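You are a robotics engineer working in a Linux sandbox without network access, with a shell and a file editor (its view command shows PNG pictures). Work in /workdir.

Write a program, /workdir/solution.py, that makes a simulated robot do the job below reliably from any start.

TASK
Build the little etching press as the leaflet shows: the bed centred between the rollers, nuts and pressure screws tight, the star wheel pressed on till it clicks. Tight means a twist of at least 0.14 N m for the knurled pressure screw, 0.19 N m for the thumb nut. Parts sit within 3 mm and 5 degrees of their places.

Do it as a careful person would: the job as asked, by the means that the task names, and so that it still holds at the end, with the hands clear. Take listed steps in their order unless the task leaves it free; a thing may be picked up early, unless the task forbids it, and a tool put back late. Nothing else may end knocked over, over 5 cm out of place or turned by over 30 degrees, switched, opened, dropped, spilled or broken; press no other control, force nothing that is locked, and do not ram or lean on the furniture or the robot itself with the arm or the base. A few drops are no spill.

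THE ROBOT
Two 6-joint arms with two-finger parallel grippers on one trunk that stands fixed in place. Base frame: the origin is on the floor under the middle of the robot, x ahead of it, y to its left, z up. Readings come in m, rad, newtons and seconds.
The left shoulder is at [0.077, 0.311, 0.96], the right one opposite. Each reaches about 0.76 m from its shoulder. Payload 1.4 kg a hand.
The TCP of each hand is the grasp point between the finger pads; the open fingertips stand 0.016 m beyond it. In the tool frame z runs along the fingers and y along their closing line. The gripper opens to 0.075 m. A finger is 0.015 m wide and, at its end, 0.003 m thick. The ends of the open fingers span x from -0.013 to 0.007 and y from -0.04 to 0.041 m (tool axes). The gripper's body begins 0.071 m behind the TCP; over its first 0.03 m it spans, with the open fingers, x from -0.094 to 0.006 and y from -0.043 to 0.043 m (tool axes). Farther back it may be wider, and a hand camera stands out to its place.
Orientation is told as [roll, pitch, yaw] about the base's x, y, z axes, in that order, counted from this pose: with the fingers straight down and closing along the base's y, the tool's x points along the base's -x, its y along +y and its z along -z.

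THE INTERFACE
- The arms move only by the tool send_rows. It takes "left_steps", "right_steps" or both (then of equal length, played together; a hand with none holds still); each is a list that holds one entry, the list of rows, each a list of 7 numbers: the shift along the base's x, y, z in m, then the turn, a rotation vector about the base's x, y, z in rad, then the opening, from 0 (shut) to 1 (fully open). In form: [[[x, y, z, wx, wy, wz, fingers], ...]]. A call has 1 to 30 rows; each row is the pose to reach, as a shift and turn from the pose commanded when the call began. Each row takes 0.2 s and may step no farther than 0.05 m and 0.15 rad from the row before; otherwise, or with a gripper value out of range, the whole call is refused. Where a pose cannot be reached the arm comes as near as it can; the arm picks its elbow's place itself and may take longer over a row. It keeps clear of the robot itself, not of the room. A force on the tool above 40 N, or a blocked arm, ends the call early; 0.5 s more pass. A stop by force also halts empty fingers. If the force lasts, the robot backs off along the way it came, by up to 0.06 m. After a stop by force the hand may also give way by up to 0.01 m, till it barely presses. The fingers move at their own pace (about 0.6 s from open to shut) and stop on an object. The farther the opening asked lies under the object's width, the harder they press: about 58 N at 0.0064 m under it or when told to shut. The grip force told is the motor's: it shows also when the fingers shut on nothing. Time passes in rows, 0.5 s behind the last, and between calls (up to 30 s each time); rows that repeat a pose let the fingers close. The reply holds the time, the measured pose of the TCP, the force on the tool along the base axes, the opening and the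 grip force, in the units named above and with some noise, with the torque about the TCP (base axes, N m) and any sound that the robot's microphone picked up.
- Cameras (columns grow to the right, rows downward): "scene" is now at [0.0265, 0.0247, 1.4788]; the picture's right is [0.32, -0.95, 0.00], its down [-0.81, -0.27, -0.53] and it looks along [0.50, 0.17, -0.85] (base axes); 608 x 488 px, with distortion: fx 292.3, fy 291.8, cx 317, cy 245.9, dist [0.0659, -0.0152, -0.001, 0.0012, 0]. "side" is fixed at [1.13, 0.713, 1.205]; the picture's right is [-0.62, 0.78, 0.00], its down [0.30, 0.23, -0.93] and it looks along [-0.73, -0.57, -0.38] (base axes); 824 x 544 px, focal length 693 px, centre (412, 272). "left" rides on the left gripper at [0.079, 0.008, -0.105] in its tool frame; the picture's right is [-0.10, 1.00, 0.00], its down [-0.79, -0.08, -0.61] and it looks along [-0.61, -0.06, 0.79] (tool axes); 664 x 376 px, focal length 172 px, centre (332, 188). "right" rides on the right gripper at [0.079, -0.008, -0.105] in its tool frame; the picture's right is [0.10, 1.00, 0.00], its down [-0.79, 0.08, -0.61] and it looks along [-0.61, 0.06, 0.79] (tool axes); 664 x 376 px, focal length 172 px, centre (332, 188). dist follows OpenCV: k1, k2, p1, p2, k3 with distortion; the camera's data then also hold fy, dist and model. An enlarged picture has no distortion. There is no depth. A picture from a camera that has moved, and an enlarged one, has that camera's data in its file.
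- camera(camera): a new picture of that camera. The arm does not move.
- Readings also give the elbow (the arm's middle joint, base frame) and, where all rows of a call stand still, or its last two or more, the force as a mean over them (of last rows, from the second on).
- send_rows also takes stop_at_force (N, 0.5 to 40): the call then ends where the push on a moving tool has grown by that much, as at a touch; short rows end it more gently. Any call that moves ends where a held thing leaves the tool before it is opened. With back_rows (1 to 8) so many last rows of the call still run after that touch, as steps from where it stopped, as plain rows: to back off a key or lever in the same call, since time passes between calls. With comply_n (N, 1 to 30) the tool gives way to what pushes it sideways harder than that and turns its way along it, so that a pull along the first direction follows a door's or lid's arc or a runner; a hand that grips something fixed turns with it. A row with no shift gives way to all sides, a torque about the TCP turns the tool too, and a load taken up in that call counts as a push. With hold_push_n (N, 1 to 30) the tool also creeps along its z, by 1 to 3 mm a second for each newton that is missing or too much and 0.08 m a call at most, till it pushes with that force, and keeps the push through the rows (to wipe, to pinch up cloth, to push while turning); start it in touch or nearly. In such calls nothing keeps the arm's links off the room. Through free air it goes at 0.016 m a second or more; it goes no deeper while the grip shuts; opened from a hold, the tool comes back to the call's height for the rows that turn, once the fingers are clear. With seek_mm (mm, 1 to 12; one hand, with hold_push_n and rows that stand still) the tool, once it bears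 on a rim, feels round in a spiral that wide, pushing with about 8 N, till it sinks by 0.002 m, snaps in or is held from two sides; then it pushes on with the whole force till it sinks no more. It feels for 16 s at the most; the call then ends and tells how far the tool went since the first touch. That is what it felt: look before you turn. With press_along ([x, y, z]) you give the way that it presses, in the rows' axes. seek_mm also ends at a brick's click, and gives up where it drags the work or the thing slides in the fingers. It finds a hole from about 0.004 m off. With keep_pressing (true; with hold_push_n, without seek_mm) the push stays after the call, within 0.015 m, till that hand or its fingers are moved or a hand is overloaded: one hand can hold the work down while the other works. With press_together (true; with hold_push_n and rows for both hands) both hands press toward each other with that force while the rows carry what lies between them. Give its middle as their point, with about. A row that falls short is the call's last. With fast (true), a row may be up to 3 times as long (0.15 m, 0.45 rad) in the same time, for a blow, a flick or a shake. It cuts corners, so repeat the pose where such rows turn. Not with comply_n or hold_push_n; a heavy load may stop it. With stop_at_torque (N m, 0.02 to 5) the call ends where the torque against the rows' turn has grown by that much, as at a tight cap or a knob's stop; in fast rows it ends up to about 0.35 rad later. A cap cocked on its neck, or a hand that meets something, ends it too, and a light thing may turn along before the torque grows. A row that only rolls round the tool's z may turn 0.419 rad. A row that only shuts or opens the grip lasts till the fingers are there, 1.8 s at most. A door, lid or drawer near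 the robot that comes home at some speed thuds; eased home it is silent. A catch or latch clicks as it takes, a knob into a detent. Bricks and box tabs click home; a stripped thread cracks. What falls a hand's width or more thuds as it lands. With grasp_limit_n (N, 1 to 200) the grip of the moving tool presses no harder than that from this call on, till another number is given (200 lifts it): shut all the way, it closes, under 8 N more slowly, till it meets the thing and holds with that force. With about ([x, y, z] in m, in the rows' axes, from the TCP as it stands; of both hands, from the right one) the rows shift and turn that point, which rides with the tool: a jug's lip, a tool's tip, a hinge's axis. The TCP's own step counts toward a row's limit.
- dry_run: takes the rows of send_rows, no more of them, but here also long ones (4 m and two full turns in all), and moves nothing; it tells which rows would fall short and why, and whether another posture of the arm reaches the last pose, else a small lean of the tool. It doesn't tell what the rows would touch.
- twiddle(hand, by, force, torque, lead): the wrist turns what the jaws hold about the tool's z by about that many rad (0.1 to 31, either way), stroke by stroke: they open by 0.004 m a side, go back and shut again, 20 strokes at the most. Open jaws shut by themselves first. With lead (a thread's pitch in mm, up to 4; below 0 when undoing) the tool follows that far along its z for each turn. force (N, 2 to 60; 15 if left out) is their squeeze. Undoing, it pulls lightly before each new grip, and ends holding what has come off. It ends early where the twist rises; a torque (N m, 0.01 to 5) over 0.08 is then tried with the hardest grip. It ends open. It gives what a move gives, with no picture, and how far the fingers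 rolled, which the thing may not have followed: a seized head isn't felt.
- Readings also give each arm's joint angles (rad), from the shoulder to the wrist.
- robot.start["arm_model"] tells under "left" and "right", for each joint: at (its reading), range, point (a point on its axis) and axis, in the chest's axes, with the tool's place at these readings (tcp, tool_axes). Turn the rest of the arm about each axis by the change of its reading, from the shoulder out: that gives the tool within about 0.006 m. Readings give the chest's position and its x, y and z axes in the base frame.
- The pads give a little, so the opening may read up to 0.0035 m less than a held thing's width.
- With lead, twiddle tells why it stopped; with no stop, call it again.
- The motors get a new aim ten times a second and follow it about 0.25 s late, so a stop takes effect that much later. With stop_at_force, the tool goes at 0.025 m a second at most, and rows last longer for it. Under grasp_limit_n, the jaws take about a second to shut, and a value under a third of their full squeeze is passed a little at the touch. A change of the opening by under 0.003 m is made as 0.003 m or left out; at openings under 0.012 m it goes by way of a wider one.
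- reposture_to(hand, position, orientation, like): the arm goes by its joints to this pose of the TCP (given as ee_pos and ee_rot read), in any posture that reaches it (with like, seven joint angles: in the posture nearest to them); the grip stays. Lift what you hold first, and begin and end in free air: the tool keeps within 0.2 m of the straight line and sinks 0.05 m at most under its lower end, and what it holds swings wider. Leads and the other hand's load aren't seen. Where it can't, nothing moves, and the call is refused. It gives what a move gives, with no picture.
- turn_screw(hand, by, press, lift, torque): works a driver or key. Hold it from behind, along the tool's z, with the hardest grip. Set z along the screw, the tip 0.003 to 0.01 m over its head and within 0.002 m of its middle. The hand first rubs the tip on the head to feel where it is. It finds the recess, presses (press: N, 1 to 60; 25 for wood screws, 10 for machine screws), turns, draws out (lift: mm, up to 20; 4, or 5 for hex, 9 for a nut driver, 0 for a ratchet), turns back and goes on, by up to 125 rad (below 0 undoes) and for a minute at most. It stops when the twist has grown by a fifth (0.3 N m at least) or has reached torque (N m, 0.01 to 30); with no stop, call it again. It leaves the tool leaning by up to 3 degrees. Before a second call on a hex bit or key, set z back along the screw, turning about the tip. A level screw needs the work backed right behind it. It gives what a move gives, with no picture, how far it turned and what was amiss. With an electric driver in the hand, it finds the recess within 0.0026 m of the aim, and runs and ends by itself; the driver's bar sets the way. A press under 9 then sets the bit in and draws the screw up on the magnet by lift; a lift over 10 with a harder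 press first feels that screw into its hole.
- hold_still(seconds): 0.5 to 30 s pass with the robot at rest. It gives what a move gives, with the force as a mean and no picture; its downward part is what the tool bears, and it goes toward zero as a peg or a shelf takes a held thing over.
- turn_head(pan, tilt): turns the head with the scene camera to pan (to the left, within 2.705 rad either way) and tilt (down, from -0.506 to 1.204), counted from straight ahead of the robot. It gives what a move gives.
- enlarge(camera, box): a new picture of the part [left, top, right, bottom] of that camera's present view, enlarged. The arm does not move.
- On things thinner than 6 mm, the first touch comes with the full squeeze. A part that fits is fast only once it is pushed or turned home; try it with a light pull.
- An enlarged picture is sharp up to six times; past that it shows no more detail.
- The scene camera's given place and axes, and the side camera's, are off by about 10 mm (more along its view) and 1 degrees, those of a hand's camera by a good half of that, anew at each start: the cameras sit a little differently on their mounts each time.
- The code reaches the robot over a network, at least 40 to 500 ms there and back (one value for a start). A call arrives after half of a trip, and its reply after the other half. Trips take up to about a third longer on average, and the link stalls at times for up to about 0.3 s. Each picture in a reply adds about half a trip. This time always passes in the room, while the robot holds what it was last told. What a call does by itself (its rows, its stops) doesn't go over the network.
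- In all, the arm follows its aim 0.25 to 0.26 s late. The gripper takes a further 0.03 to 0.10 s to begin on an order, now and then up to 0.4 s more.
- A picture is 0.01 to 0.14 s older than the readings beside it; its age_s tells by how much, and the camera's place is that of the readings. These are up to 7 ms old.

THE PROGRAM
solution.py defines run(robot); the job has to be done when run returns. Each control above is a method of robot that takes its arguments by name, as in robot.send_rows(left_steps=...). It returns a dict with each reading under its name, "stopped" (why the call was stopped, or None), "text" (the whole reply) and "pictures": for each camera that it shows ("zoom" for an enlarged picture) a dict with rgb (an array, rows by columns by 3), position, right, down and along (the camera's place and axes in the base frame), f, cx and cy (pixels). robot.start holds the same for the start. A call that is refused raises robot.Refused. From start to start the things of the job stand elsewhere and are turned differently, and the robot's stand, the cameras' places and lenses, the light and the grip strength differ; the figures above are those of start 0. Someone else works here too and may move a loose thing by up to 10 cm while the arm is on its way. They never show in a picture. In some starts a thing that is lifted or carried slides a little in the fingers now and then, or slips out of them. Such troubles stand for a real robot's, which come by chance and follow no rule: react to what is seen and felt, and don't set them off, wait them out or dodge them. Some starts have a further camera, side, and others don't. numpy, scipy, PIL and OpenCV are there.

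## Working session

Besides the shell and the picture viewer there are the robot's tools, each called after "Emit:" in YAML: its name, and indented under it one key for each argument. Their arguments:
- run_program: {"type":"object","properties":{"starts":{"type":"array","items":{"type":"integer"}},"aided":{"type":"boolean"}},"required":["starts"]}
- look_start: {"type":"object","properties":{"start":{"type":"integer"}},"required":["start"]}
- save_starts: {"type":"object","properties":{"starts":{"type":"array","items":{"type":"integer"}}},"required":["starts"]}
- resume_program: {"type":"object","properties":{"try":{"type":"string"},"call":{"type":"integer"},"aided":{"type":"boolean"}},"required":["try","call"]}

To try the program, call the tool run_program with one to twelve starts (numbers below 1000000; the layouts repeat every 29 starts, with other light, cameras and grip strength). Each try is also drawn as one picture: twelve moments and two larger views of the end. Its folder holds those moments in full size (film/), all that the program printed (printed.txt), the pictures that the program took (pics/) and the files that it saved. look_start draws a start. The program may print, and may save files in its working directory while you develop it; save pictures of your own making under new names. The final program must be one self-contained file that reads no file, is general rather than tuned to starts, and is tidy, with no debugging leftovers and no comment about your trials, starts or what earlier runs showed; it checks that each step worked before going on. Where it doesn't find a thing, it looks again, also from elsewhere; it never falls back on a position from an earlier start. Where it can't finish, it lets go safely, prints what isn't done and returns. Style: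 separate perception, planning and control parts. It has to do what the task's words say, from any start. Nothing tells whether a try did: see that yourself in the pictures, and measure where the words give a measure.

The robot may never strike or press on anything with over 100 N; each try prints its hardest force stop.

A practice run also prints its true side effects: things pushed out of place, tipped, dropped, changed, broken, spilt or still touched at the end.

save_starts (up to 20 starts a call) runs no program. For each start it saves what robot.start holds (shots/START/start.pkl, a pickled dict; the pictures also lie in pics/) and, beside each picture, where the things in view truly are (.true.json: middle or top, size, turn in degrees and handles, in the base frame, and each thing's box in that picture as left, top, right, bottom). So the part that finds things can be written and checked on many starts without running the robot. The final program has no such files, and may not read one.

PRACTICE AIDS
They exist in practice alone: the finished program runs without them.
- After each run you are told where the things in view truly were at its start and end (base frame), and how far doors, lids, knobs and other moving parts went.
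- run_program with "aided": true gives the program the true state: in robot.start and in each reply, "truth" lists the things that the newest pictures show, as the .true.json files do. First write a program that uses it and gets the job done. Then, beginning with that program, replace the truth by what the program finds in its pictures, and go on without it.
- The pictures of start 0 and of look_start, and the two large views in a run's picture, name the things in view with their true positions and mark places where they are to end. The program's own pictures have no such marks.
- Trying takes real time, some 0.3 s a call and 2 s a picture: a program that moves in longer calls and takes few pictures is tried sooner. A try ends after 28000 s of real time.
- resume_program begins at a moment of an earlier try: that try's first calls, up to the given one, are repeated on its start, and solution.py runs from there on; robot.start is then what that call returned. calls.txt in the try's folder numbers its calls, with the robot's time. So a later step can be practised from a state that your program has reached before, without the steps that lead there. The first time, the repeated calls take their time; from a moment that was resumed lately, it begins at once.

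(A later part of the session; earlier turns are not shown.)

```bash
cd /workdir; cat src/m_threads.py src/n_wheel.py src/o_job.py
```

```text
# ======================================================================================
# Control: nuts and screws. The wrist can't stand over them, so the whole hand swings about the thread.
# ======================================================================================
class Thread:
    """In mm the pitch, how far over its seat the thread takes hold, and from where on it surely hasn't; tight in N m."""

    def __init__(self, pitch, catch, amiss, tight):
        self.pitch, self.catch, self.amiss, self.tight = pitch / 1000, catch / 1000, amiss / 1000, tight


THREADS = {NUT: Thread(1.0, 6.2, 6.8, 0.19), SCREW: Thread(1.25, 6.7, 10, 0.14)}
QUICK_STEP, TURN_STEP, SLOW_STEP = 0.28, 0.2, 0.13
FIRST_TURN, HOLDING_TURN, SEATED = 45 * DEG, 20 * DEG, 0.001
TURN_GRIP, RESISTANCE = 36, 0.1


def dip_onto_thread(worker, arm, seat, turn, stand):
    """Lets the held nut or screw down from just over its thread, and bears on it lightly."""
    catch, point = THREADS[seat.kind].catch, arm.grip[:3, 3]
    goal = arm.dipped(arm.tool, point, worker.height(arm, seat, stand) - seat.entry + 0.004)
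    for force in (0, 1.5, 3):
        if worker.height(arm, seat, stand) > max(catch, seat.entry - 0.003):
            arm.press(goal, point, -force * EZ)
            log('dip', force, rel(arm, seat, turn, stand), arm.force)
    if catch + 0.003 < worker.height(arm, seat, stand) < seat.entry - 0.002:
        arm.press(moved(stand @ seat.at @ turn @ inverse(arm.grip), catch * EZ), point, -1.5 * EZ)
        log('down', rel(arm, seat, turn, stand), arm.force)


def start_thread(worker, arm):
    """Gives the held part a part of a turn where there is room; tells whether it then stands a light pull."""
    point, yaw = arm.grip[:3, 3], heading(arm.tool)
    at = pose(position=apply(arm.tool, point))
    stroke = Stroke(worker.bench, arm.chain, arm.held, at, 0, (inverse(pose(rot_z(yaw), at[:3, 3])) @ arm.tool)[None])
    if not (stroke.worth and stroke.end < yaw < stroke.begin + 0.2):
        return True
    postures = arm.chain.joints(stroke.tools(at, swing(yaw, max(stroke.end, yaw - FIRST_TURN), SLOW_STEP)))
    arm.follow(postures, lead=np.array([arm.bend(q, point, -3 * EZ) for q in postures]), free=False)
    if yaw - stroke.end < HOLDING_TURN:
        return True
    arm.press(moved(arm.tool, 0.004 * EZ), point, 3 * EZ)
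    log('first turn', (yaw - stroke.end) / DEG, 'rise', (apply(arm.tool, point)[2] - at[2, 3]) * 1000, arm.force)
    return apply(arm.tool, point)[2] - at[2, 3] < 0.005


def put_on_thread(worker, arm, seat, for_good=True):
    """Stands the held nut or screw on its thread and lets it go; for good, it first gets a part of a turn."""
    thread, turn = THREADS[seat.kind], worker.bring(arm, seat)
    stand = worker.seen_stand(arm)
    for aside in worker.asides(arm):
        stand = worker.line_up(arm, seat, turn, stand, aside)
        dip_onto_thread(worker, arm, seat, turn, stand)
        stand = worker.sight(arm, seat, stand)
        log('seen', rel(arm, seat, turn, stand))
        truth(worker, arm, seat, 'pressed')
        if worker.height(arm, seat, stand) < thread.amiss and (not for_good or start_thread(worker, arm)):
            break
        worker.draw_back(arm, seat, stand)
    else:
        raise Mishap(f"the {seat.kind.name} does not find its thread")
    thing = worker.release(arm, TURN_HOVER * EZ)
    thing.at, thing.fitted = moved(seat.at if for_good else stand @ seat.at, thread.catch * EZ), for_good
    truth(worker, arm, seat, 'released')


class Turner:
    """Runs down and tightens a nut or a screw that is on its thread, with the hand that swings best there."""

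    def __init__(self, worker, thing, seat):
        self.worker, self.thing, self.seat, self.thread = worker, thing, seat, THREADS[thing.kind]
        self.at = worker.bench.stand @ thing.at
        self.stroke = max((Stroke(worker.bench, chain, thing, self.at, self.height, thing.kind.grasps)
                           for chain in worker.chains.values()), key=lambda stroke: stroke.worth)
        if not self.stroke.worth:
            raise Mishap(f"no hand can turn the {thing.kind.name}")
        self.arm, self.opening = worker.arms[self.stroke.hand], thing.kind.width + TURN_SPARE + 0.002
        self.middle, self.span = (self.stroke.begin + self.stroke.end) / 2, self.stroke.begin - self.stroke.end
        self.idle, self.deeper = [0.06], 0.0
        log('stroke', self.arm.hand, self.stroke.begin/DEG, self.stroke.end/DEG, math.acos(-self.stroke.grasp[2,2])/DEG)

    @property
    def height(self):
        return max(self.thing.at[2, 3] - self.seat.at[2, 3], 0)

    @property
    def barely_on(self):
        return self.height > self.thread.catch - 0.7 * self.thread.pitch

    def look(self, stand=None):
        """Measures where the part is; given the stand's pose, also how far it is over its seat."""
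        kind, eyes = self.thing.kind, self.worker.eyes
        shot = eyes.shot_of(self.arm, kind, moved(self.at, -0.004 * EZ), 0.012)
        seen = eyes.closely(shot, kind.mesh, self.at, variances([0.0015, 0.0015, 0.003], [0.01, 0.01, 0.001]),
                            shot.screen(self.worker.bench, kind, self.at, [self.thing]), 0.008)
        if seen is None or not eyes.coloured(shot, kind, seen):
            return False
        self.at = pose(self.at[:3, :3], seen[:3, 3])
        if stand is not None:
            nearby = eyes.stand_nearby(shot, stand)
            home = (stand if nearby is None else nearby) @ self.seat.at
            self.thing.at = moved(self.seat.at, (self.at[2, 3] - home[2, 3]) * EZ)
            log('height', (apply(inverse(home), self.at[:3, 3]) * 1000).round(1))
        return True

    def inspect(self):
        """With the hand over the part, measures how far that still has to go."""
        arm = self.arm
        arm.set_fingers(self.opening)
        if apart(arm.tool, self.at)[0] < 0.06:
            arm.straight(moved(arm.tool, TURN_HOVER * EZ), 0.012)
        self.worker.travel(arm, arm.chain.joints(moved(self.stroke.tools(self.at, self.middle), TURN_HOVER * EZ)))
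        stand = self.worker.seen_stand(arm)
        self.at = stand @ self.thing.at
        if not self.look(stand):
            self.worker.bench.things.remove(self.thing)
            raise Mishap(f"the {self.thing.kind.name} is not on its thread")

    def swing_back(self, yaw):
        """Opens the fingers, swings the hand back to a heading and notes how deep the part lies between them."""
        arm = self.arm
        now = self.middle + wrap(heading(arm.tool) - self.middle)
        back = arm.chain.joints(self.stroke.tools(self.at, swing(now, yaw, QUICK_STEP)))
        arm.follow([arm.q, arm.q, *back], self.opening, fast=True)
        log('  back', ((apply(arm.tool, PINCH) - apply(self.stroke.tools(self.at, yaw), PINCH)) * 1000).round(1))
        self.look()
        arm.settle(self.stroke.tools(self.at, yaw), PINCH, slackness((3, 3, 2.5), (4, 4, 15)), 2)
        self.deeper = (apply(arm.tool, PINCH) - self.at[:3, 3]) @ rot_z(yaw)[:, 0]

    def turn(self, begin, end, grip):
        """Grips and turns; returns the twist beyond that of a free turn, or None if the fingers slid off."""
        arm, slowly = self.arm, self.barely_on
        tools = self.stroke.tools(self.at, swing(begin, end, SLOW_STEP if slowly else TURN_STEP), self.deeper)
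        forth = [arm.q] * (3 if arm.opening else 0) + list(arm.chain.joints(tools))
        push = np.array([arm.bend(q, PINCH, -2 * EZ * slowly) for q in forth])
        ran = arm.follow(forth, 0.0, push, free=False, fast=True, grasp_limit_n=grip)
        astray = apply(arm.tool, PINCH) - apply(tools[-1], PINCH)
        log('  forth', (begin - end) / DEG, (astray * 1000).round(1), 'F', arm.force, 'M', arm.moment[2], 'w %.4f' % arm.width, arm.reply[arm.hand + '_grasp_force'], 'h %.1f' % (self.height * 1000))
        truth(self.worker, arm, self.seat, 'turn' if self.height > 0.0003 else 'stop')
        drop = min(self.thread.pitch * (begin - end) / (2 * math.pi), self.height)
        self.at, self.thing.at = moved(self.at, -drop * EZ), moved(self.thing.at, -drop * EZ)
        if not ran or arm.width < self.thing.kind.width - 0.004 or norm(astray[:2]) > 0.009:
            return None
        twist = arm.moment[2] - np.median(self.idle)
        if twist < RESISTANCE:
            self.idle.append(arm.moment[2])
        return twist

    def turn_until(self, wanted, yaws, grip=TURN_GRIP):
        """One stroke with halts at the headings; tells whether the twist was reached, or gives None."""
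        self.swing_back(yaws[0])
        for begin, end in zip(yaws, yaws[1:]):
            twist = self.turn(begin, end, grip)
            if twist is None or twist > wanted:
                return None if twist is None else True
        return False

    def run_down(self):
        """Long strokes, near the seat bit by bit; tells whether the part then resists."""
        a_stroke = self.thread.pitch * self.span / (2 * math.pi)
        for _ in range(int((1.1 * self.height + 0.001) / a_stroke) + 1):
            bits = 1 if self.height > a_stroke + 0.0003 else int(self.span / (35 * DEG)) + 1
            resists = self.turn_until(RESISTANCE, np.linspace(self.stroke.begin, self.stroke.end, bits + 1))
            if resists is not False:
                return bool(resists) or self.height < SEATED
        return False

    def tighten(self):
        """Winds the wrist up in small steps; tells whether the twist got safely over the tight one."""
        yaws = self.middle + np.linspace(1, -1, 8) * min(0.2, self.span / 2)
        return any(self.turn_until(self.thread.tight + 0.07, yaws, grip) for grip in (40, 45, 50))

    def work(self):
        tight = False
        for _ in range(8):
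            self.inspect()
            if tight and self.height < SEATED:
                self.thing.at = self.seat.at
                return
            self.arm.straight(self.stroke.tools(self.at, self.middle), 0.01)
            tight = self.run_down() and self.tighten()
        raise Mishap(f"the {self.thing.kind.name} does not get tight")
# ======================================================================================
# Control: the star wheel. One hand pushes it on while the other holds the stand from the far side.
# ======================================================================================
WHEEL_PUSHES = (6, 12, 18, 24, 29, 34, 38, 42)
STAND_FRICTION = 9


def clicks(arm):
    return "click" in arm.heard or "snap" in arm.heard


def lean_on_stand(worker, arm):
    """Brings the shut fingers to the stand's side; returns the tool's pose there, or None if that can't be."""
    tool, out = brace(worker.bench, arm.chain), worker.bench.stand[:3, 1]
    if tool is not None:
        worker.move(arm, arm.chain.joints(moved(tool, 0.035 * out)), 0.002)
        arm.straight(moved(tool, 0.008 * out), 0.01)
        arm.settle(moved(tool, 0.008 * out), FINGERTIP, slackness((2, 3, 2), (5, 5, 5)), 2)
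        arm.press(moved(tool, -0.002 * out), FINGERTIP, -2 * out, 5)
        log('brace', (apply(inverse(worker.bench.stand), apply(arm.tool, FINGERTIP)) * 1000).round(1), arm.force, tool[:3, 2])
    return tool


def enter_wheel(worker, arm, seat, turn):
    """Slips the held wheel over the end of the shaft; returns the stand's pose as seen from there."""
    stand = worker.seen_stand(arm)
    for aside in worker.asides(arm):
        out = stand[:3, :3] @ seat.out
        stand = worker.line_up(arm, seat, turn, stand, aside - out * (aside @ out))
        truth(worker, arm, seat, 'before')
        goal = moved(arm.tool, (seat.entry - 0.007 - worker.height(arm, seat, stand)) * out)
        for force in (0, 3):
            arm.press(goal, arm.grip[:3, 3], -force * out, 4)
            log('enter', force, rel(arm, seat, turn, stand), arm.force)
        stand = worker.sight(arm, seat, stand)
        log('seen', rel(arm, seat, turn, stand))
        truth(worker, arm, seat, 'entered')
        if worker.height(arm, seat, stand) < seat.entry - 0.004:
            return stand
        worker.draw_back(arm, seat, stand)
    raise Mishap("the star wheel does not find the shaft")


def push_wheel(arm, other, home, brace_tool, out):
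    """Pushes harder and harder, with the other hand taking up the force; tells whether the wheel clicked."""
    point, clicked = arm.grip[:3, 3], clicks(arm)
    for force in WHEEL_PUSHES:
        if brace_tool is not None and force > STAND_FRICTION:
            other.press(brace_tool, FINGERTIP, (force - STAND_FRICTION) * out)
        ran = arm.press(home, point, -force * out, 4, hold=2)
        log('push', force, (pose_twist(inverse(home @ arm.grip) @ arm.tool @ arm.grip) * 1000).round(1), arm.force, other.force, arm.heard)
        clicked = clicked or clicks(arm) or clicks(other)
        if clicked or not ran:
            break
    arm.press(home, point, -STAND_FRICTION * out)
    if brace_tool is not None:
        other.press(brace_tool, FINGERTIP, np.zeros(3))
    arm.press(home, point, np.zeros(3))
    return clicked


def press_wheel_on(worker, arm, seat):
    """Pushes the held wheel onto the shaft until it clicks."""
    other = next(a for a in worker.arms.values() if a is not arm)
    turn = worker.bring(arm, seat)
    brace_tool = lean_on_stand(worker, other)
    out = worker.bench.stand[:3, :3] @ seat.out
    try:
        stand = enter_wheel(worker, arm, seat, turn)
        for _ in range(3):
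            if push_wheel(arm, other, stand @ seat.at @ turn @ inverse(arm.grip), brace_tool, out):
                break
            stand = worker.sight(arm, seat, worker.seen_stand(arm))
        else:
            if worker.height(arm, seat, stand) > 0.002:
                worker.draw_back(arm, seat, stand)
                raise Mishap("the star wheel does not click")
            print("the star wheel is seen to be home, but no click was heard")
    finally:
        if brace_tool is not None:
            other.straight(moved(brace_tool, -0.035 * out), 0.012)
    thing = worker.release(arm, 0.035 * out)
    thing.at, thing.fitted = seat.at, True
    truth(worker, arm, seat, 'released')
# ======================================================================================
# The job: the leaflet, step by step
# ======================================================================================
TRIES_A_STEP = 8


class Builder:
    """Fills the leaflet's seats in their order, and looks again after whatever goes amiss."""

    def __init__(self, robot):
        self.worker = Worker(robot)
        self.bench = self.worker.bench
        self.done = []

    def holder(self):
        return next((arm for arm in self.worker.arms.values() if arm.held), None)

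    def put_aside(self, arm):
        spot = aside_spot(self.bench, arm.chain, arm.held, inverse(arm.grip), arm.width)
        self.worker.set_down(arm, spot)

    def fetch(self, seats):
        """Takes a part for one of the seats in hand, moving it first if need be; returns the arm and the seat."""
        worker, bench, kind = self.worker, self.bench, seats[0].kind
        arm = self.holder()
        if arm:
            eases = [seating_ease(bench, arm.chain, seat, kind.alike @ inverse(arm.grip)).max() for seat in seats]
            if arm.held.kind is kind and max(eases) > FEASIBLE:
                return arm, seats[int(np.argmax(eases))]
            self.put_aside(arm)
        if kind in bench.lacking():
            worker.search()
        if not bench.loose(kind):
            raise Mishap(f"no {kind.name} is in sight")
        for _ in range(3):
            plans = (direct_transfer, relay_transfer if kind is SCREW else staging_transfer)
            transfer = next(filter(None, (plan(bench, worker.chains, seats) for plan in plans)), None)
            if transfer is None:
                break
            log('TRANSFER', kind.name, transfer.hand, transfer.worth, 'makeshift' * transfer.makeshift, None if transfer.spot is None else transfer.spot[:2, 3], 'tilt', math.acos(-transfer.grasp[2, 2]) / DEG)
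            arm = worker.take(transfer)
            if transfer.seat in seats:
                return arm, transfer.seat
            if transfer.seat:
                put_on_thread(worker, arm, transfer.seat, for_good=False)
            else:
                worker.set_down(arm, transfer.spot)
        raise Mishap(f"no hand can bring a {kind.name} to its place")

    def advance(self, seats):
        """Fills one of the seats, or finishes the one that was begun."""
        worker, kind = self.worker, seats[0].kind
        seat = next((seat for seat in seats if self.bench.occupant(seat)), None)
        if seat is None:
            arm, seat = self.fetch(seats)
            fit = put_on_thread if kind in THREADS else press_wheel_on if kind is WHEEL else Worker.set_in
            fit(worker, arm, seat)
        elif kind not in THREADS:
            worker.true_up(None, self.bench.occupant(seat), seat)
        if kind in THREADS:
            Turner(worker, self.bench.occupant(seat), seat).work()
        self.done.append(seat)
        log('DONE', kind.name, seat.at[:2, 3] * 1000)

    def centre_bed(self):
        self.worker.park_both()
        self.worker.true_up(None, self.bench.occupant(BED_SEAT), BED_SEAT)

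    def persist(self, action):
        """Does something, and again after a new look at the bench if it goes amiss."""
        for tried in range(TRIES_A_STEP):
            try:
                if tried:
                    self.worker.recover()
                return action()
            except Mishap as mishap:
                log('MISHAP', mishap)
                log(snapshot(self, 'mishap'))
                print(f"trouble: {mishap}")
        raise Mishap("too many tries")

    def open_seats(self, seats):
        return [seat for seat in seats if seat not in self.done]

    def build(self):
        if not self.bench.things:
            self.worker.prepare()
            log(compare(self.bench))
        for seats in LEAFLET:
            if LEFT_SCREW in self.open_seats(seats):
                self.persist(self.centre_bed)
            while self.open_seats(seats):
                log(snapshot(self, str(len(self.done))))
                self.persist(lambda: self.advance(self.open_seats(seats)))
        self.persist(self.centre_bed)

    def withdraw(self):
        """Leaves the hands empty and clear of the work."""
        if self.holder():
            self.put_aside(self.holder())
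        self.worker.park_both()


def run(robot):
    builder = Builder(robot)
    for action in (builder.build, builder.withdraw):
        try:
            action()
        except Mishap as mishap:
            print(f"stopped: {mishap}")
    left = [seat.kind.name for seats in LEAFLET for seat in builder.open_seats(seats)]
    print("not done: " + ", ".join(left) if left else "the press is built")
```

```bash
cd /workdir; cat src/f_bench.py src/g_eyes.py
```

```text
# ======================================================================================
# Perception: what is on the table
# ======================================================================================
class Thing:
    """A part at a pose. Once it is fitted to the press the pose counts from the stand."""

    def __init__(self, kind, at):
        self.kind, self.at, self.fitted, self.carried = kind, at, False, False


class Bench:
    """What is believed to be where."""

    def __init__(self, calibration):
        self.calibration, self.things, self.ground = calibration, [], np.zeros((0, 2), np.float32)

    def note_ground(self):
        """Wherever things lie there is table; so there is between them."""
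        feet = [apply(at, kind.bounds)[:, :2] for kind, at in self.placed()]
        self.ground = cv2.convexHull(np.concatenate([self.ground] + feet).astype(np.float32))[:, 0]

    def covers(self, points):
        return np.array([cv2.pointPolygonTest(self.ground, (float(x), float(y)), False) >= 0 for x, y, _ in points])

    @property
    def stand(self):
        return self.calibration.stand()

    @property
    def table(self):
        return self.stand[2, 3]

    def fitted(self):
        return [t for t in self.things if t.fitted]

    def occupant(self, seat):
        return next((t for t in self.fitted() if t.kind is seat.kind and apart(t.at, seat.at)[0] < 0.02), None)

    def press(self, without=()):
        """The stand with the parts on it as one kind. Of the parts only the bridges, which sit firm, show edges."""
        parts = [(t.kind.mesh if t.kind is BRIDGE else t.kind.mesh.without_edges()).at(t.at)
                 for t in self.fitted() if t not in without]
        return Kind(STAND.name, 1, join(STAND.mesh, *parts), STAND.solids)

    def loose(self, kind):
        return [t for t in self.things if t.kind is kind and not t.fitted]

    def lacking(self):
        return [kind for kind in PARTS if sum(t.kind is kind for t in self.things) < kind.count]

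    def placed(self, without=()):
        """The kind and the pose of everything but the things named and those in a hand."""
        stand = self.stand
        rest = [(t.kind, stand @ t.at if t.fitted else t.at) for t in self.things
                if t not in without and not t.carried]
        return rest if STAND in without else [(STAND, stand)] + rest

    def room(self, without=()):
        return Room(self.table, [solid for kind, at in self.placed(without) for solid in placed_solids(kind, at)])

    def screen(self, camera, centre, radius, without=()):
        """In a camera's frame, the meshes that may hide some of a ball."""
        back, sight = inverse(camera), centre - camera[:3, 3]
        meshes = []
        for kind, at in self.placed(without):
            middle = apply(at, kind.middle) - camera[:3, 3]
            share = np.clip(middle @ sight / (sight @ sight), 0, 1)
            if norm(middle - share * sight) < kind.radius + share * radius:
                meshes.append(kind.mesh.without_edges().at(back @ at))
        return meshes


def ground_colour(pixels):
    """The table's colour, from pixels of which the lighter half mostly shows it."""
    return np.median(pixels[pixels.sum(1) >= np.median(pixels.sum(1))], 0) * 0.96


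def colour_masks(rgb, table_colour):
    """The pixels of each of the kit's colours, told by how they differ from the table's."""
    red, green, blue = np.log((cv2.GaussianBlur(rgb, (0, 0), 0.8) + 5.0) / (table_colour + 5.0)).transpose(2, 0, 1)
    warm, cool, light = red - green, blue - green, (red + green + blue) / 3
    return {"green": (warm < -0.18) & (light < -0.2),
            "brown": (warm > 0.12) & (warm < 0.36) & (np.abs(cool) < 0.11) & (light < -0.18),
            "red": (warm > 0.45) & (cool > -0.12),
            "brass": (cool < -0.42) & (warm < 0.35),
            "black": (light < -0.72) & (np.abs(warm) < 0.17) & (cool > 0.03),
            "steel": (cool > 0.085) & (warm < -0.02) & (light > -0.05)}


def within_reach(points):
    return (points[..., 0] > 0.15) & np.any(
        [np.linalg.norm(points[..., :2] - shoulder_of(hand)[:2], axis=-1) < 0.76 for hand in HANDS], 0)


class Shot(View):
    """A view with its camera's best known pose and, in the camera's frame, the meshes that ride before it."""

    def __init__(self, picture, name, calibration, near=()):
        super().__init__(picture)
        self.name, self.near = name, list(near)
        self.camera = calibration.camera(name, self.told)

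    def cast(self, pixels, height):
        """Where the pixels' rays meet a level plane."""
        rays = self.rays(pixels) @ self.camera[:3, :3].T
        return self.camera[:3, 3] + rays * (height - self.camera[2, 3]) / np.minimum(rays[..., 2:], -0.02)

    def pixels(self, points):
        return self.project(apply(inverse(self.camera), points))

    def screen(self, bench, kind, at, without):
        meshes = self.near + bench.screen(self.camera, apply(at, kind.middle), kind.radius, without)
        return join(*meshes) if meshes else None

    def patches(self, table):
        """By colour, the middle pixel and the area in square metres of each patch within the arms' reach."""
        grid = np.stack(np.meshgrid(*map(np.arange, self.size)), -1)
        ground = self.cast(grid, table)
        inside = within_reach(ground)
        if inside.sum() < 100:
            return {}
        masks = colour_masks(self.rgb, ground_colour(self.rgb[inside]))
        found = {}
        for colour, mask in masks.items():
            joined = cv2.morphologyEx(np.uint8(mask & inside), cv2.MORPH_CLOSE, np.ones((3, 3), np.uint8))
            _, _, stats, middles = cv2.connectedComponentsWithStats(joined)
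            ranges = np.linalg.norm(self.cast(middles, table) - self.camera[:3, 3], axis=1)
            found[colour] = list(zip(middles, stats[:, cv2.CC_STAT_AREA] * (ranges / self.f) ** 2))[1:]
        return found
# ======================================================================================
# Perception: taking pictures and reading poses from them
# ======================================================================================
SURE, FINGERS_SURE = 0.58, 0.68
STAND_NUDGES = ((0.0004, 0.0004, 0, 0.002), (0.008, 0.008, 0.001, 0.05))
YAW_GUESSES = {STAND: range(0, 180, 10), DRIVE_ROLLER: range(0, 360, 10), PRESSURE_ROLLER: range(0, 180, 10),
               BED: range(0, 180, 6), BLOCK: range(0, 180, 15), BRIDGE: range(0, 180, 10), NUT: [0], SCREW: [0],
               WHEEL: range(0, 90, 8)}
GRIP_PLAY = variances([0.003, 0.0005, 0.003], [0.015, 0.08, 0.015])
STUD_PLAY = variances([0.0004, 0.0004, 0.0001], [0.0005] * 3)
LYING_PLAY = variances([0.002] * 3, [0.01, 0.01, 0.03])
LOCAL_PLAY = variances([0.0008] * 3, [0.003] * 3)
CARRIERS = {HOLDER: (SCREW,), CRADLE: (DRIVE_ROLLER, PRESSURE_ROLLER)}


class Sighting:
    """A pose in the base frame that a picture bears out; the more edges agree, the more evidence."""

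    def __init__(self, kind, at, fit):
        self.kind, self.at, self.score, self.evidence = kind, at, fit.score, fit.evidence(0.45)


def overlapping(kind, at, other, other_at):
    centres = apply(at, solid_balls(kind.solids)[:, :3])
    return Room(0, placed_solids(other, other_at)).gap(centres, 0.0) < 0


def scattered(placed, spread, count):
    """The pose, and poses about it that are evenly drawn from a covariance of twists."""
    steps = np.random.default_rng(0).standard_normal((count, 6)) @ np.linalg.cholesky(spread).T
    return [placed] + [placed @ twist_pose(step) for step in steps]


def nearer_and_farther(placed, middle, reach):
    """Poses along the line of sight to a point of a mesh, within reach, that look a little larger or smaller."""
    sight = apply(placed, middle)
    steps = int(reach / (0.025 * norm(sight)))
    return [moved(placed, 0.025 * k * sight) for k in range(-steps, steps + 1) if k]


class Eyes:
    """The three cameras of the robot."""

    def __init__(self, robot, calibration, bench):
        self.robot, self.calibration, self.bench = robot, calibration, bench
        self.lenses = {name: View(robot.start["pictures"][name]) for name in HANDS + ("scene",)}
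        self.table_colours = {}

    def turn_head(self, pan, tilt):
        self.robot.turn_head(pan=pan, tilt=tilt)
        self.lenses["scene"] = View(self.robot.camera(camera="scene")["pictures"]["scene"])

    def shot(self, arm, points=None):
        """A picture from an arm's camera, or with None from the head's, enlarged about the points."""
        name, near = arm.hand if arm else "scene", []
        lens = self.lenses[name]
        if arm:
            mount = self.calibration.mount(name)
            camera = arm.tool @ mount
            near.append(gripper_screen(arm.width).at(inverse(mount)))
            if arm.held:
                near.append(arm.held.kind.mesh.without_edges().at(inverse(mount) @ arm.grip))
        else:
            camera = self.calibration.camera(name, lens.told)
        low, high = np.zeros(2), lens.size
        if points is not None:
            pixels = np.clip(lens.project(apply(inverse(camera), points)), low, high)
            half = np.clip((np.ptp(pixels, axis=0) / lens.size).max() * 0.53, 1 / 12, 0.5) * lens.size
            middle = np.clip((pixels.min(0) + pixels.max(0)) / 2, half, lens.size - half)
            low, high = middle - half, middle + half
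        reply = self.robot.enlarge(camera=name, box=np.r_[low, high].round(1).tolist())
        return Shot(reply["pictures"]["zoom"], name, self.calibration, near)

    def shot_of(self, arm, kind, at, spare=0.01):
        return self.shot(arm, apply(at, kind.bounds + spare * np.sign(kind.bounds - kind.middle)))

    def track(self, shot, mesh, predict, play, screen, sure=SURE):
        """Fits a mesh where the calibration expects it, and lets the calibration learn from the fit."""
        placed, _, spread = self.calibration.foresee(predict, play)
        prior = placed, np.linalg.inv(spread)
        doubt = math.sqrt(np.trace(spread[:3, :3]))
        fit = refine(shot, mesh, placed, screen, (6, 4, 3, 2, 1.5), prior) if doubt < 0.004 else Fit(placed)
        if fit.score < sure + 0.1:
            guesses = scattered(placed, spread, 4 if doubt < 0.004 else 24)
            guesses += nearer_and_farther(placed, mesh.ends.mean((0, 1)), 2.5 * doubt)
            other = search(shot, mesh, guesses, 0.004 + 2 * doubt, screen, lambda _: prior)
            fit = max(fit, other, key=lambda f: f.score)
        if fit.score >= sure:
            self.calibration.absorb(predict, play, fit)
        return fit

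    def track_stand(self, shot):
        """The stand's pose as this camera sees it from here, or None."""
        cal = self.calibration
        self.table_colours.setdefault(shot.name, ground_colour(shot.rgb.reshape(-1, 3)))
        fit = self.track(shot, self.bench.press().mesh,
                         lambda state: inverse(cal.camera(shot.name, shot.told, state)) @ cal.stand(state),
                         CAMERA_PLAY["scene" if shot.name == "scene" else "hand"],
                         shot.screen(self.bench, STAND, cal.stand(), [STAND] + self.bench.fitted()))
        shot.camera = cal.camera(shot.name, shot.told)
        return shot.camera @ fit.placed if fit.score >= SURE else None

    def follow_stand(self, arm):
        """Like track_stand, for a stand that may have been nudged since it was last seen."""
        for nudge in STAND_NUDGES:
            self.calibration.doubt_stand(nudge)
            stand = self.track_stand(self.shot_of(arm, STAND, self.bench.stand, 0.01 + nudge[0]))
            if stand is not None:
                return stand
        return None

    def track_fingers(self, arm):
        """Learns where the hand's camera sits from how it sees the fingers."""
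        cal, reach = self.calibration, arm.width / 2 + 0.022
        corners = itertools.product((-0.045, 0.02), (-reach, reach), (-0.04, 0.025))
        shot = self.shot(arm, apply(arm.tool, list(corners)))
        fit = self.track(shot, fingers_mesh(arm.width), lambda state: inverse(cal.mount(arm.hand, state)),
                         FINGER_PLAY, None, FINGERS_SURE)
        return fit.score >= FINGERS_SURE

    def lying(self, shot, kind, guesses, radius, without=(), height_doubt=0.002):
        """The best sighting of a part that lies level, about radius from one of the guesses."""
        back, height = inverse(shot.camera), guesses[0][2, 3]
        belief = np.linalg.inv(variances([0.03, 0.03, height_doubt], [0.015, 0.015, 0.3]))

        def level(placed):
            place = shot.cast(shot.project(placed[:3, 3]), height)
            return back @ flat_pose(*place, yaw_of(shot.camera @ placed)), belief

        screen = shot.screen(self.bench, kind, guesses[0], without)
        fit = search(shot, kind.mesh, [back @ g for g in guesses], radius, screen, level)
        at = shot.camera @ fit.placed
        return Sighting(kind, flat_pose(*at[:3, 3], yaw_of(guesses[0] if kind in (NUT, SCREW) else at)), fit)

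    def relocate(self, arm, thing, radius=0.015):
        """Looks for a loose part about where it is believed to be; tells whether it is there."""
        kind = thing.kind
        guesses = [thing.at @ pose(rot_z(yaw * DEG)) for yaw in ((0,) if kind in (NUT, SCREW) else (0, -5, 5))]
        sighting = self.lying(self.shot_of(arm, kind, thing.at, radius), kind, guesses, radius, [thing], 0.003)
        if sighting.score >= SURE:
            thing.at = sighting.at
        return sighting.score >= SURE

    def confirm(self, arm, thing):
        """Measures anew a loose part that this camera has just seen; tells whether it still is there."""
        kind = thing.kind
        shot = self.shot_of(arm, kind, thing.at)
        at = self.closely(shot, kind.mesh, thing.at, LYING_PLAY, shot.screen(self.bench, kind, thing.at, [thing]), 0.004)
        if at is None or apart(at, thing.at)[0] > 0.006:
            return self.relocate(arm, thing)
        thing.at = flat_pose(*at[:3, 3], yaw_of(thing.at if kind in (NUT, SCREW) else at))
        return True

    def closely(self, shot, mesh, at, spread, screen, radius):
        """The pose of a mesh that is known to within a covariance, or to within radius if that fails."""
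        placed = inverse(shot.camera) @ at
        fit = refine(shot, mesh, placed, screen, (8, 6, 4, 3, 2, 1.5, 1.5), (placed, np.linalg.inv(spread)))
        if fit.score < SURE + 0.12:
            wider = np.linalg.inv(4 * spread)
            other = search(shot, mesh, scattered(placed, spread, 12), radius, screen, lambda _: (placed, wider))
            fit = other if other.score > fit.score + 0.03 and other.evidence() > 1.1 * fit.evidence() else fit
        return shot.camera @ fit.placed if fit.score >= SURE - 0.08 else None

    def coloured(self, shot, kind, at):
        """Whether the picture has a kind's colour where the bulk of such a part would be."""
        frame, half, grown = kind.solids[0]
        grid = np.array(list(itertools.product(np.linspace(-0.6, 0.6, 5), repeat=3))) * (half + [grown, grown, 0])
        u, v = np.clip(shot.pixels(apply(at @ frame, grid)), 0, shot.size - 1).astype(int).T
        share = colour_masks(shot.rgb, self.table_colours[shot.name])[kind.patch[0]][v, u].mean()
        log('colour', kind.name, float(share), np.median(shot.rgb[v, u], 0), self.table_colours[shot.name])
        return share > 0.3

    def in_hand(self, arm, shot):
        """Measures anew how the held part sits in the hand; tells whether it was seen there."""
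        kind, tool = arm.held.kind, shot.camera @ inverse(self.calibration.mount(arm.hand))
        grip = kind.squared(arm.grip)
        carry = adjoint(inverse(grip) @ shift(*PINCH))
        spread = carry @ GRIP_PLAY @ carry.T + variances(np.zeros(5), [0.05 * (kind is WHEEL)])
        meshes = shot.near[:1] + self.bench.screen(shot.camera, apply(tool @ grip, kind.middle), kind.radius)
        at = self.closely(shot, kind.mesh, tool @ grip, spread, join(*meshes), 0.012)
        if at is not None:
            arm.grip = kind.nearest(inverse(tool) @ at, arm.grip)
        return at is not None

    def stand_nearby(self, shot, at, without=()):
        """The stand's pose from a close picture of a piece of it and a pose that is nearly right, or None."""
        focus = apply(shot.camera, 0.15 * unit(shot.rays(shot.size / 2)))
        carry = adjoint(inverse(at) @ pose(position=focus))
        screen = shot.screen(self.bench, STAND, at, [STAND] + self.bench.fitted())
        return self.closely(shot, self.bench.press(without).mesh, at, carry @ LOCAL_PLAY @ carry.T, screen, 0.004)

    def studs(self, shot, at):
        """The stand's pose freed of the little play that the bridges have on the studs."""
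        placed = inverse(shot.camera) @ at
        fit = refine(shot, STAND.mesh, placed, shot.screen(self.bench, STAND, at, [STAND]), (4, 3, 2, 1.5),
                     (placed, np.linalg.inv(STUD_PLAY)))
        log('studs', fit.score, fit.count, (pose_twist(inverse(placed) @ fit.placed) * 1000).round(2))
        return shot.camera @ fit.placed if fit.score >= SURE else at

    def candidates(self, shot, kinds, table, without=(), height_doubt=0.002):
        """For each patch of a fitting colour and size, the sighting of each of the kinds that it may be."""
        patches, found = shot.patches(table), []
        for kind in kinds:
            colour, least, most, height = kind.patch
            for pixel, area in patches.get(colour, ()):
                if least < area * 1e6 < most:
                    x, y, _ = shot.cast(pixel, table + kind.rest + height / 1000)
                    guesses = [flat_pose(x, y, table + kind.rest, yaw * DEG) for yaw in YAW_GUESSES[kind]]
                    radius = 0.008 + 0.35 * kind.radius
                    found.append(self.lying(shot, kind, guesses, radius, without, height_doubt))
        return [s for s in found if s.score > SURE - 0.1]

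    def overview(self):
        """Three pictures from the head that cover what the arms reach."""
        return [self.shot(None, [(x, y + side, self.bench.table) for x in (0.22, 0.85) for side in (-0.24, 0.24)])
                for y in (0.07, -0.33, 0.47)]

    def find_stand(self):
        """Looks from the head for the bare stand, by its colour; tells whether it was found."""
        for shot in self.overview():
            found = self.candidates(shot, [STAND], self.bench.table, [STAND], 0.03)
            for sighting in sorted(found, key=lambda s: -s.evidence)[:1]:
                self.calibration.doubt_stand([0.02, 0.02, 0.03, 0.05], sighting.at)
                if self.track_stand(self.shot_of(None, STAND, sighting.at, 0.02)) is not None:
                    return True
        return False

    def find_stand_again(self):
        """Looks from the head for the stand all about its last place; tells whether it was found."""
        bench = self.bench
        guesses = [bench.stand @ pose(rot_z(yaw * DEG)) for yaw in range(-36, 37, 6)]
        sighting = self.lying(self.shot_of(None, STAND, bench.stand, 0.1), bench.press(), guesses, 0.11,
                              [STAND] + bench.fitted())
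        if sighting.score > SURE - 0.1:
            self.calibration.doubt_stand([0.005, 0.005, 0, 0.02], sighting.at)
        return self.track_stand(self.shot_of(None, STAND, bench.stand, 0.02)) is not None

    def drop_moved(self, shots):
        """Takes off the bench the loose parts that the pictures show to be gone from their places."""
        for thing in [t for kind in PARTS for t in self.bench.loose(kind) if not t.carried]:
            middle = apply(thing.at, thing.kind.middle)
            shot = min(shots, key=lambda s: np.abs(s.pixels(middle) / s.size - 0.5).max())
            placed, mesh = inverse(shot.camera) @ thing.at, thing.kind.mesh
            screen = shot.screen(self.bench, thing.kind, thing.at, [thing])
            in_sight = len(Outline(shot, mesh, placed, screen)) > 0.6 * len(Outline(shot, mesh, placed))
            if in_sight and self.lying(shot, thing.kind, [thing.at], 0.008, [thing]).score < SURE \
                    and not self.relocate(None, thing):
                self.bench.things.remove(thing)

    def add_missing(self, arm, shots):
        """Puts on the bench those parts in the pictures that it lacks, each after a closer look."""
        bench = self.bench
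        found = [s for shot in shots for s in self.candidates(shot, bench.lacking(), bench.table)]
        for sighting in sorted(found, key=lambda s: -s.evidence):
            kind = sighting.kind
            if kind not in bench.lacking() or any(other not in CARRIERS and overlapping(kind, sighting.at, other, at)
                                                  for other, at in bench.placed()):
                continue
            shot = self.shot_of(arm, kind, sighting.at)
            rivals = [self.lying(shot, other, [sighting.at @ pose(rot_z(yaw * DEG)) for yaw in YAW_GUESSES[other]], 0.012)
                      for other in PARTS if other.patch == kind.patch]
            best = max(rivals, key=lambda s: s.evidence)
            if best.score >= SURE and best.kind in bench.lacking():
                bench.things.append(Thing(best.kind, best.at))

    def add_carriers(self):
        """Puts the holder under the screws and the cradle under the rollers, where each pair is laid out."""
        for carrier, kinds in CARRIERS.items():
            pair = [t.at[:3, 3] for kind in kinds for t in self.bench.loose(kind)]
            if len(pair) == 2 and norm(pair[0] - pair[1]) < 0.09:
                self.bench.things = [t for t in self.bench.things if t.kind is not carrier]
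                (x, y, _), (dx, dy, _) = (pair[0] + pair[1]) / 2, pair[0] - pair[1]
                at = flat_pose(x, y, self.bench.table, math.atan2(dy, dx))
                guesses = [at @ pose(rot_z(yaw * DEG)) for yaw in (0, -7, 7)]
                sighting = self.lying(self.shot_of(None, carrier, at), carrier, guesses, 0.01)
                self.bench.things.append(Thing(carrier, sighting.at if sighting.score > SURE - 0.1 else at))
```

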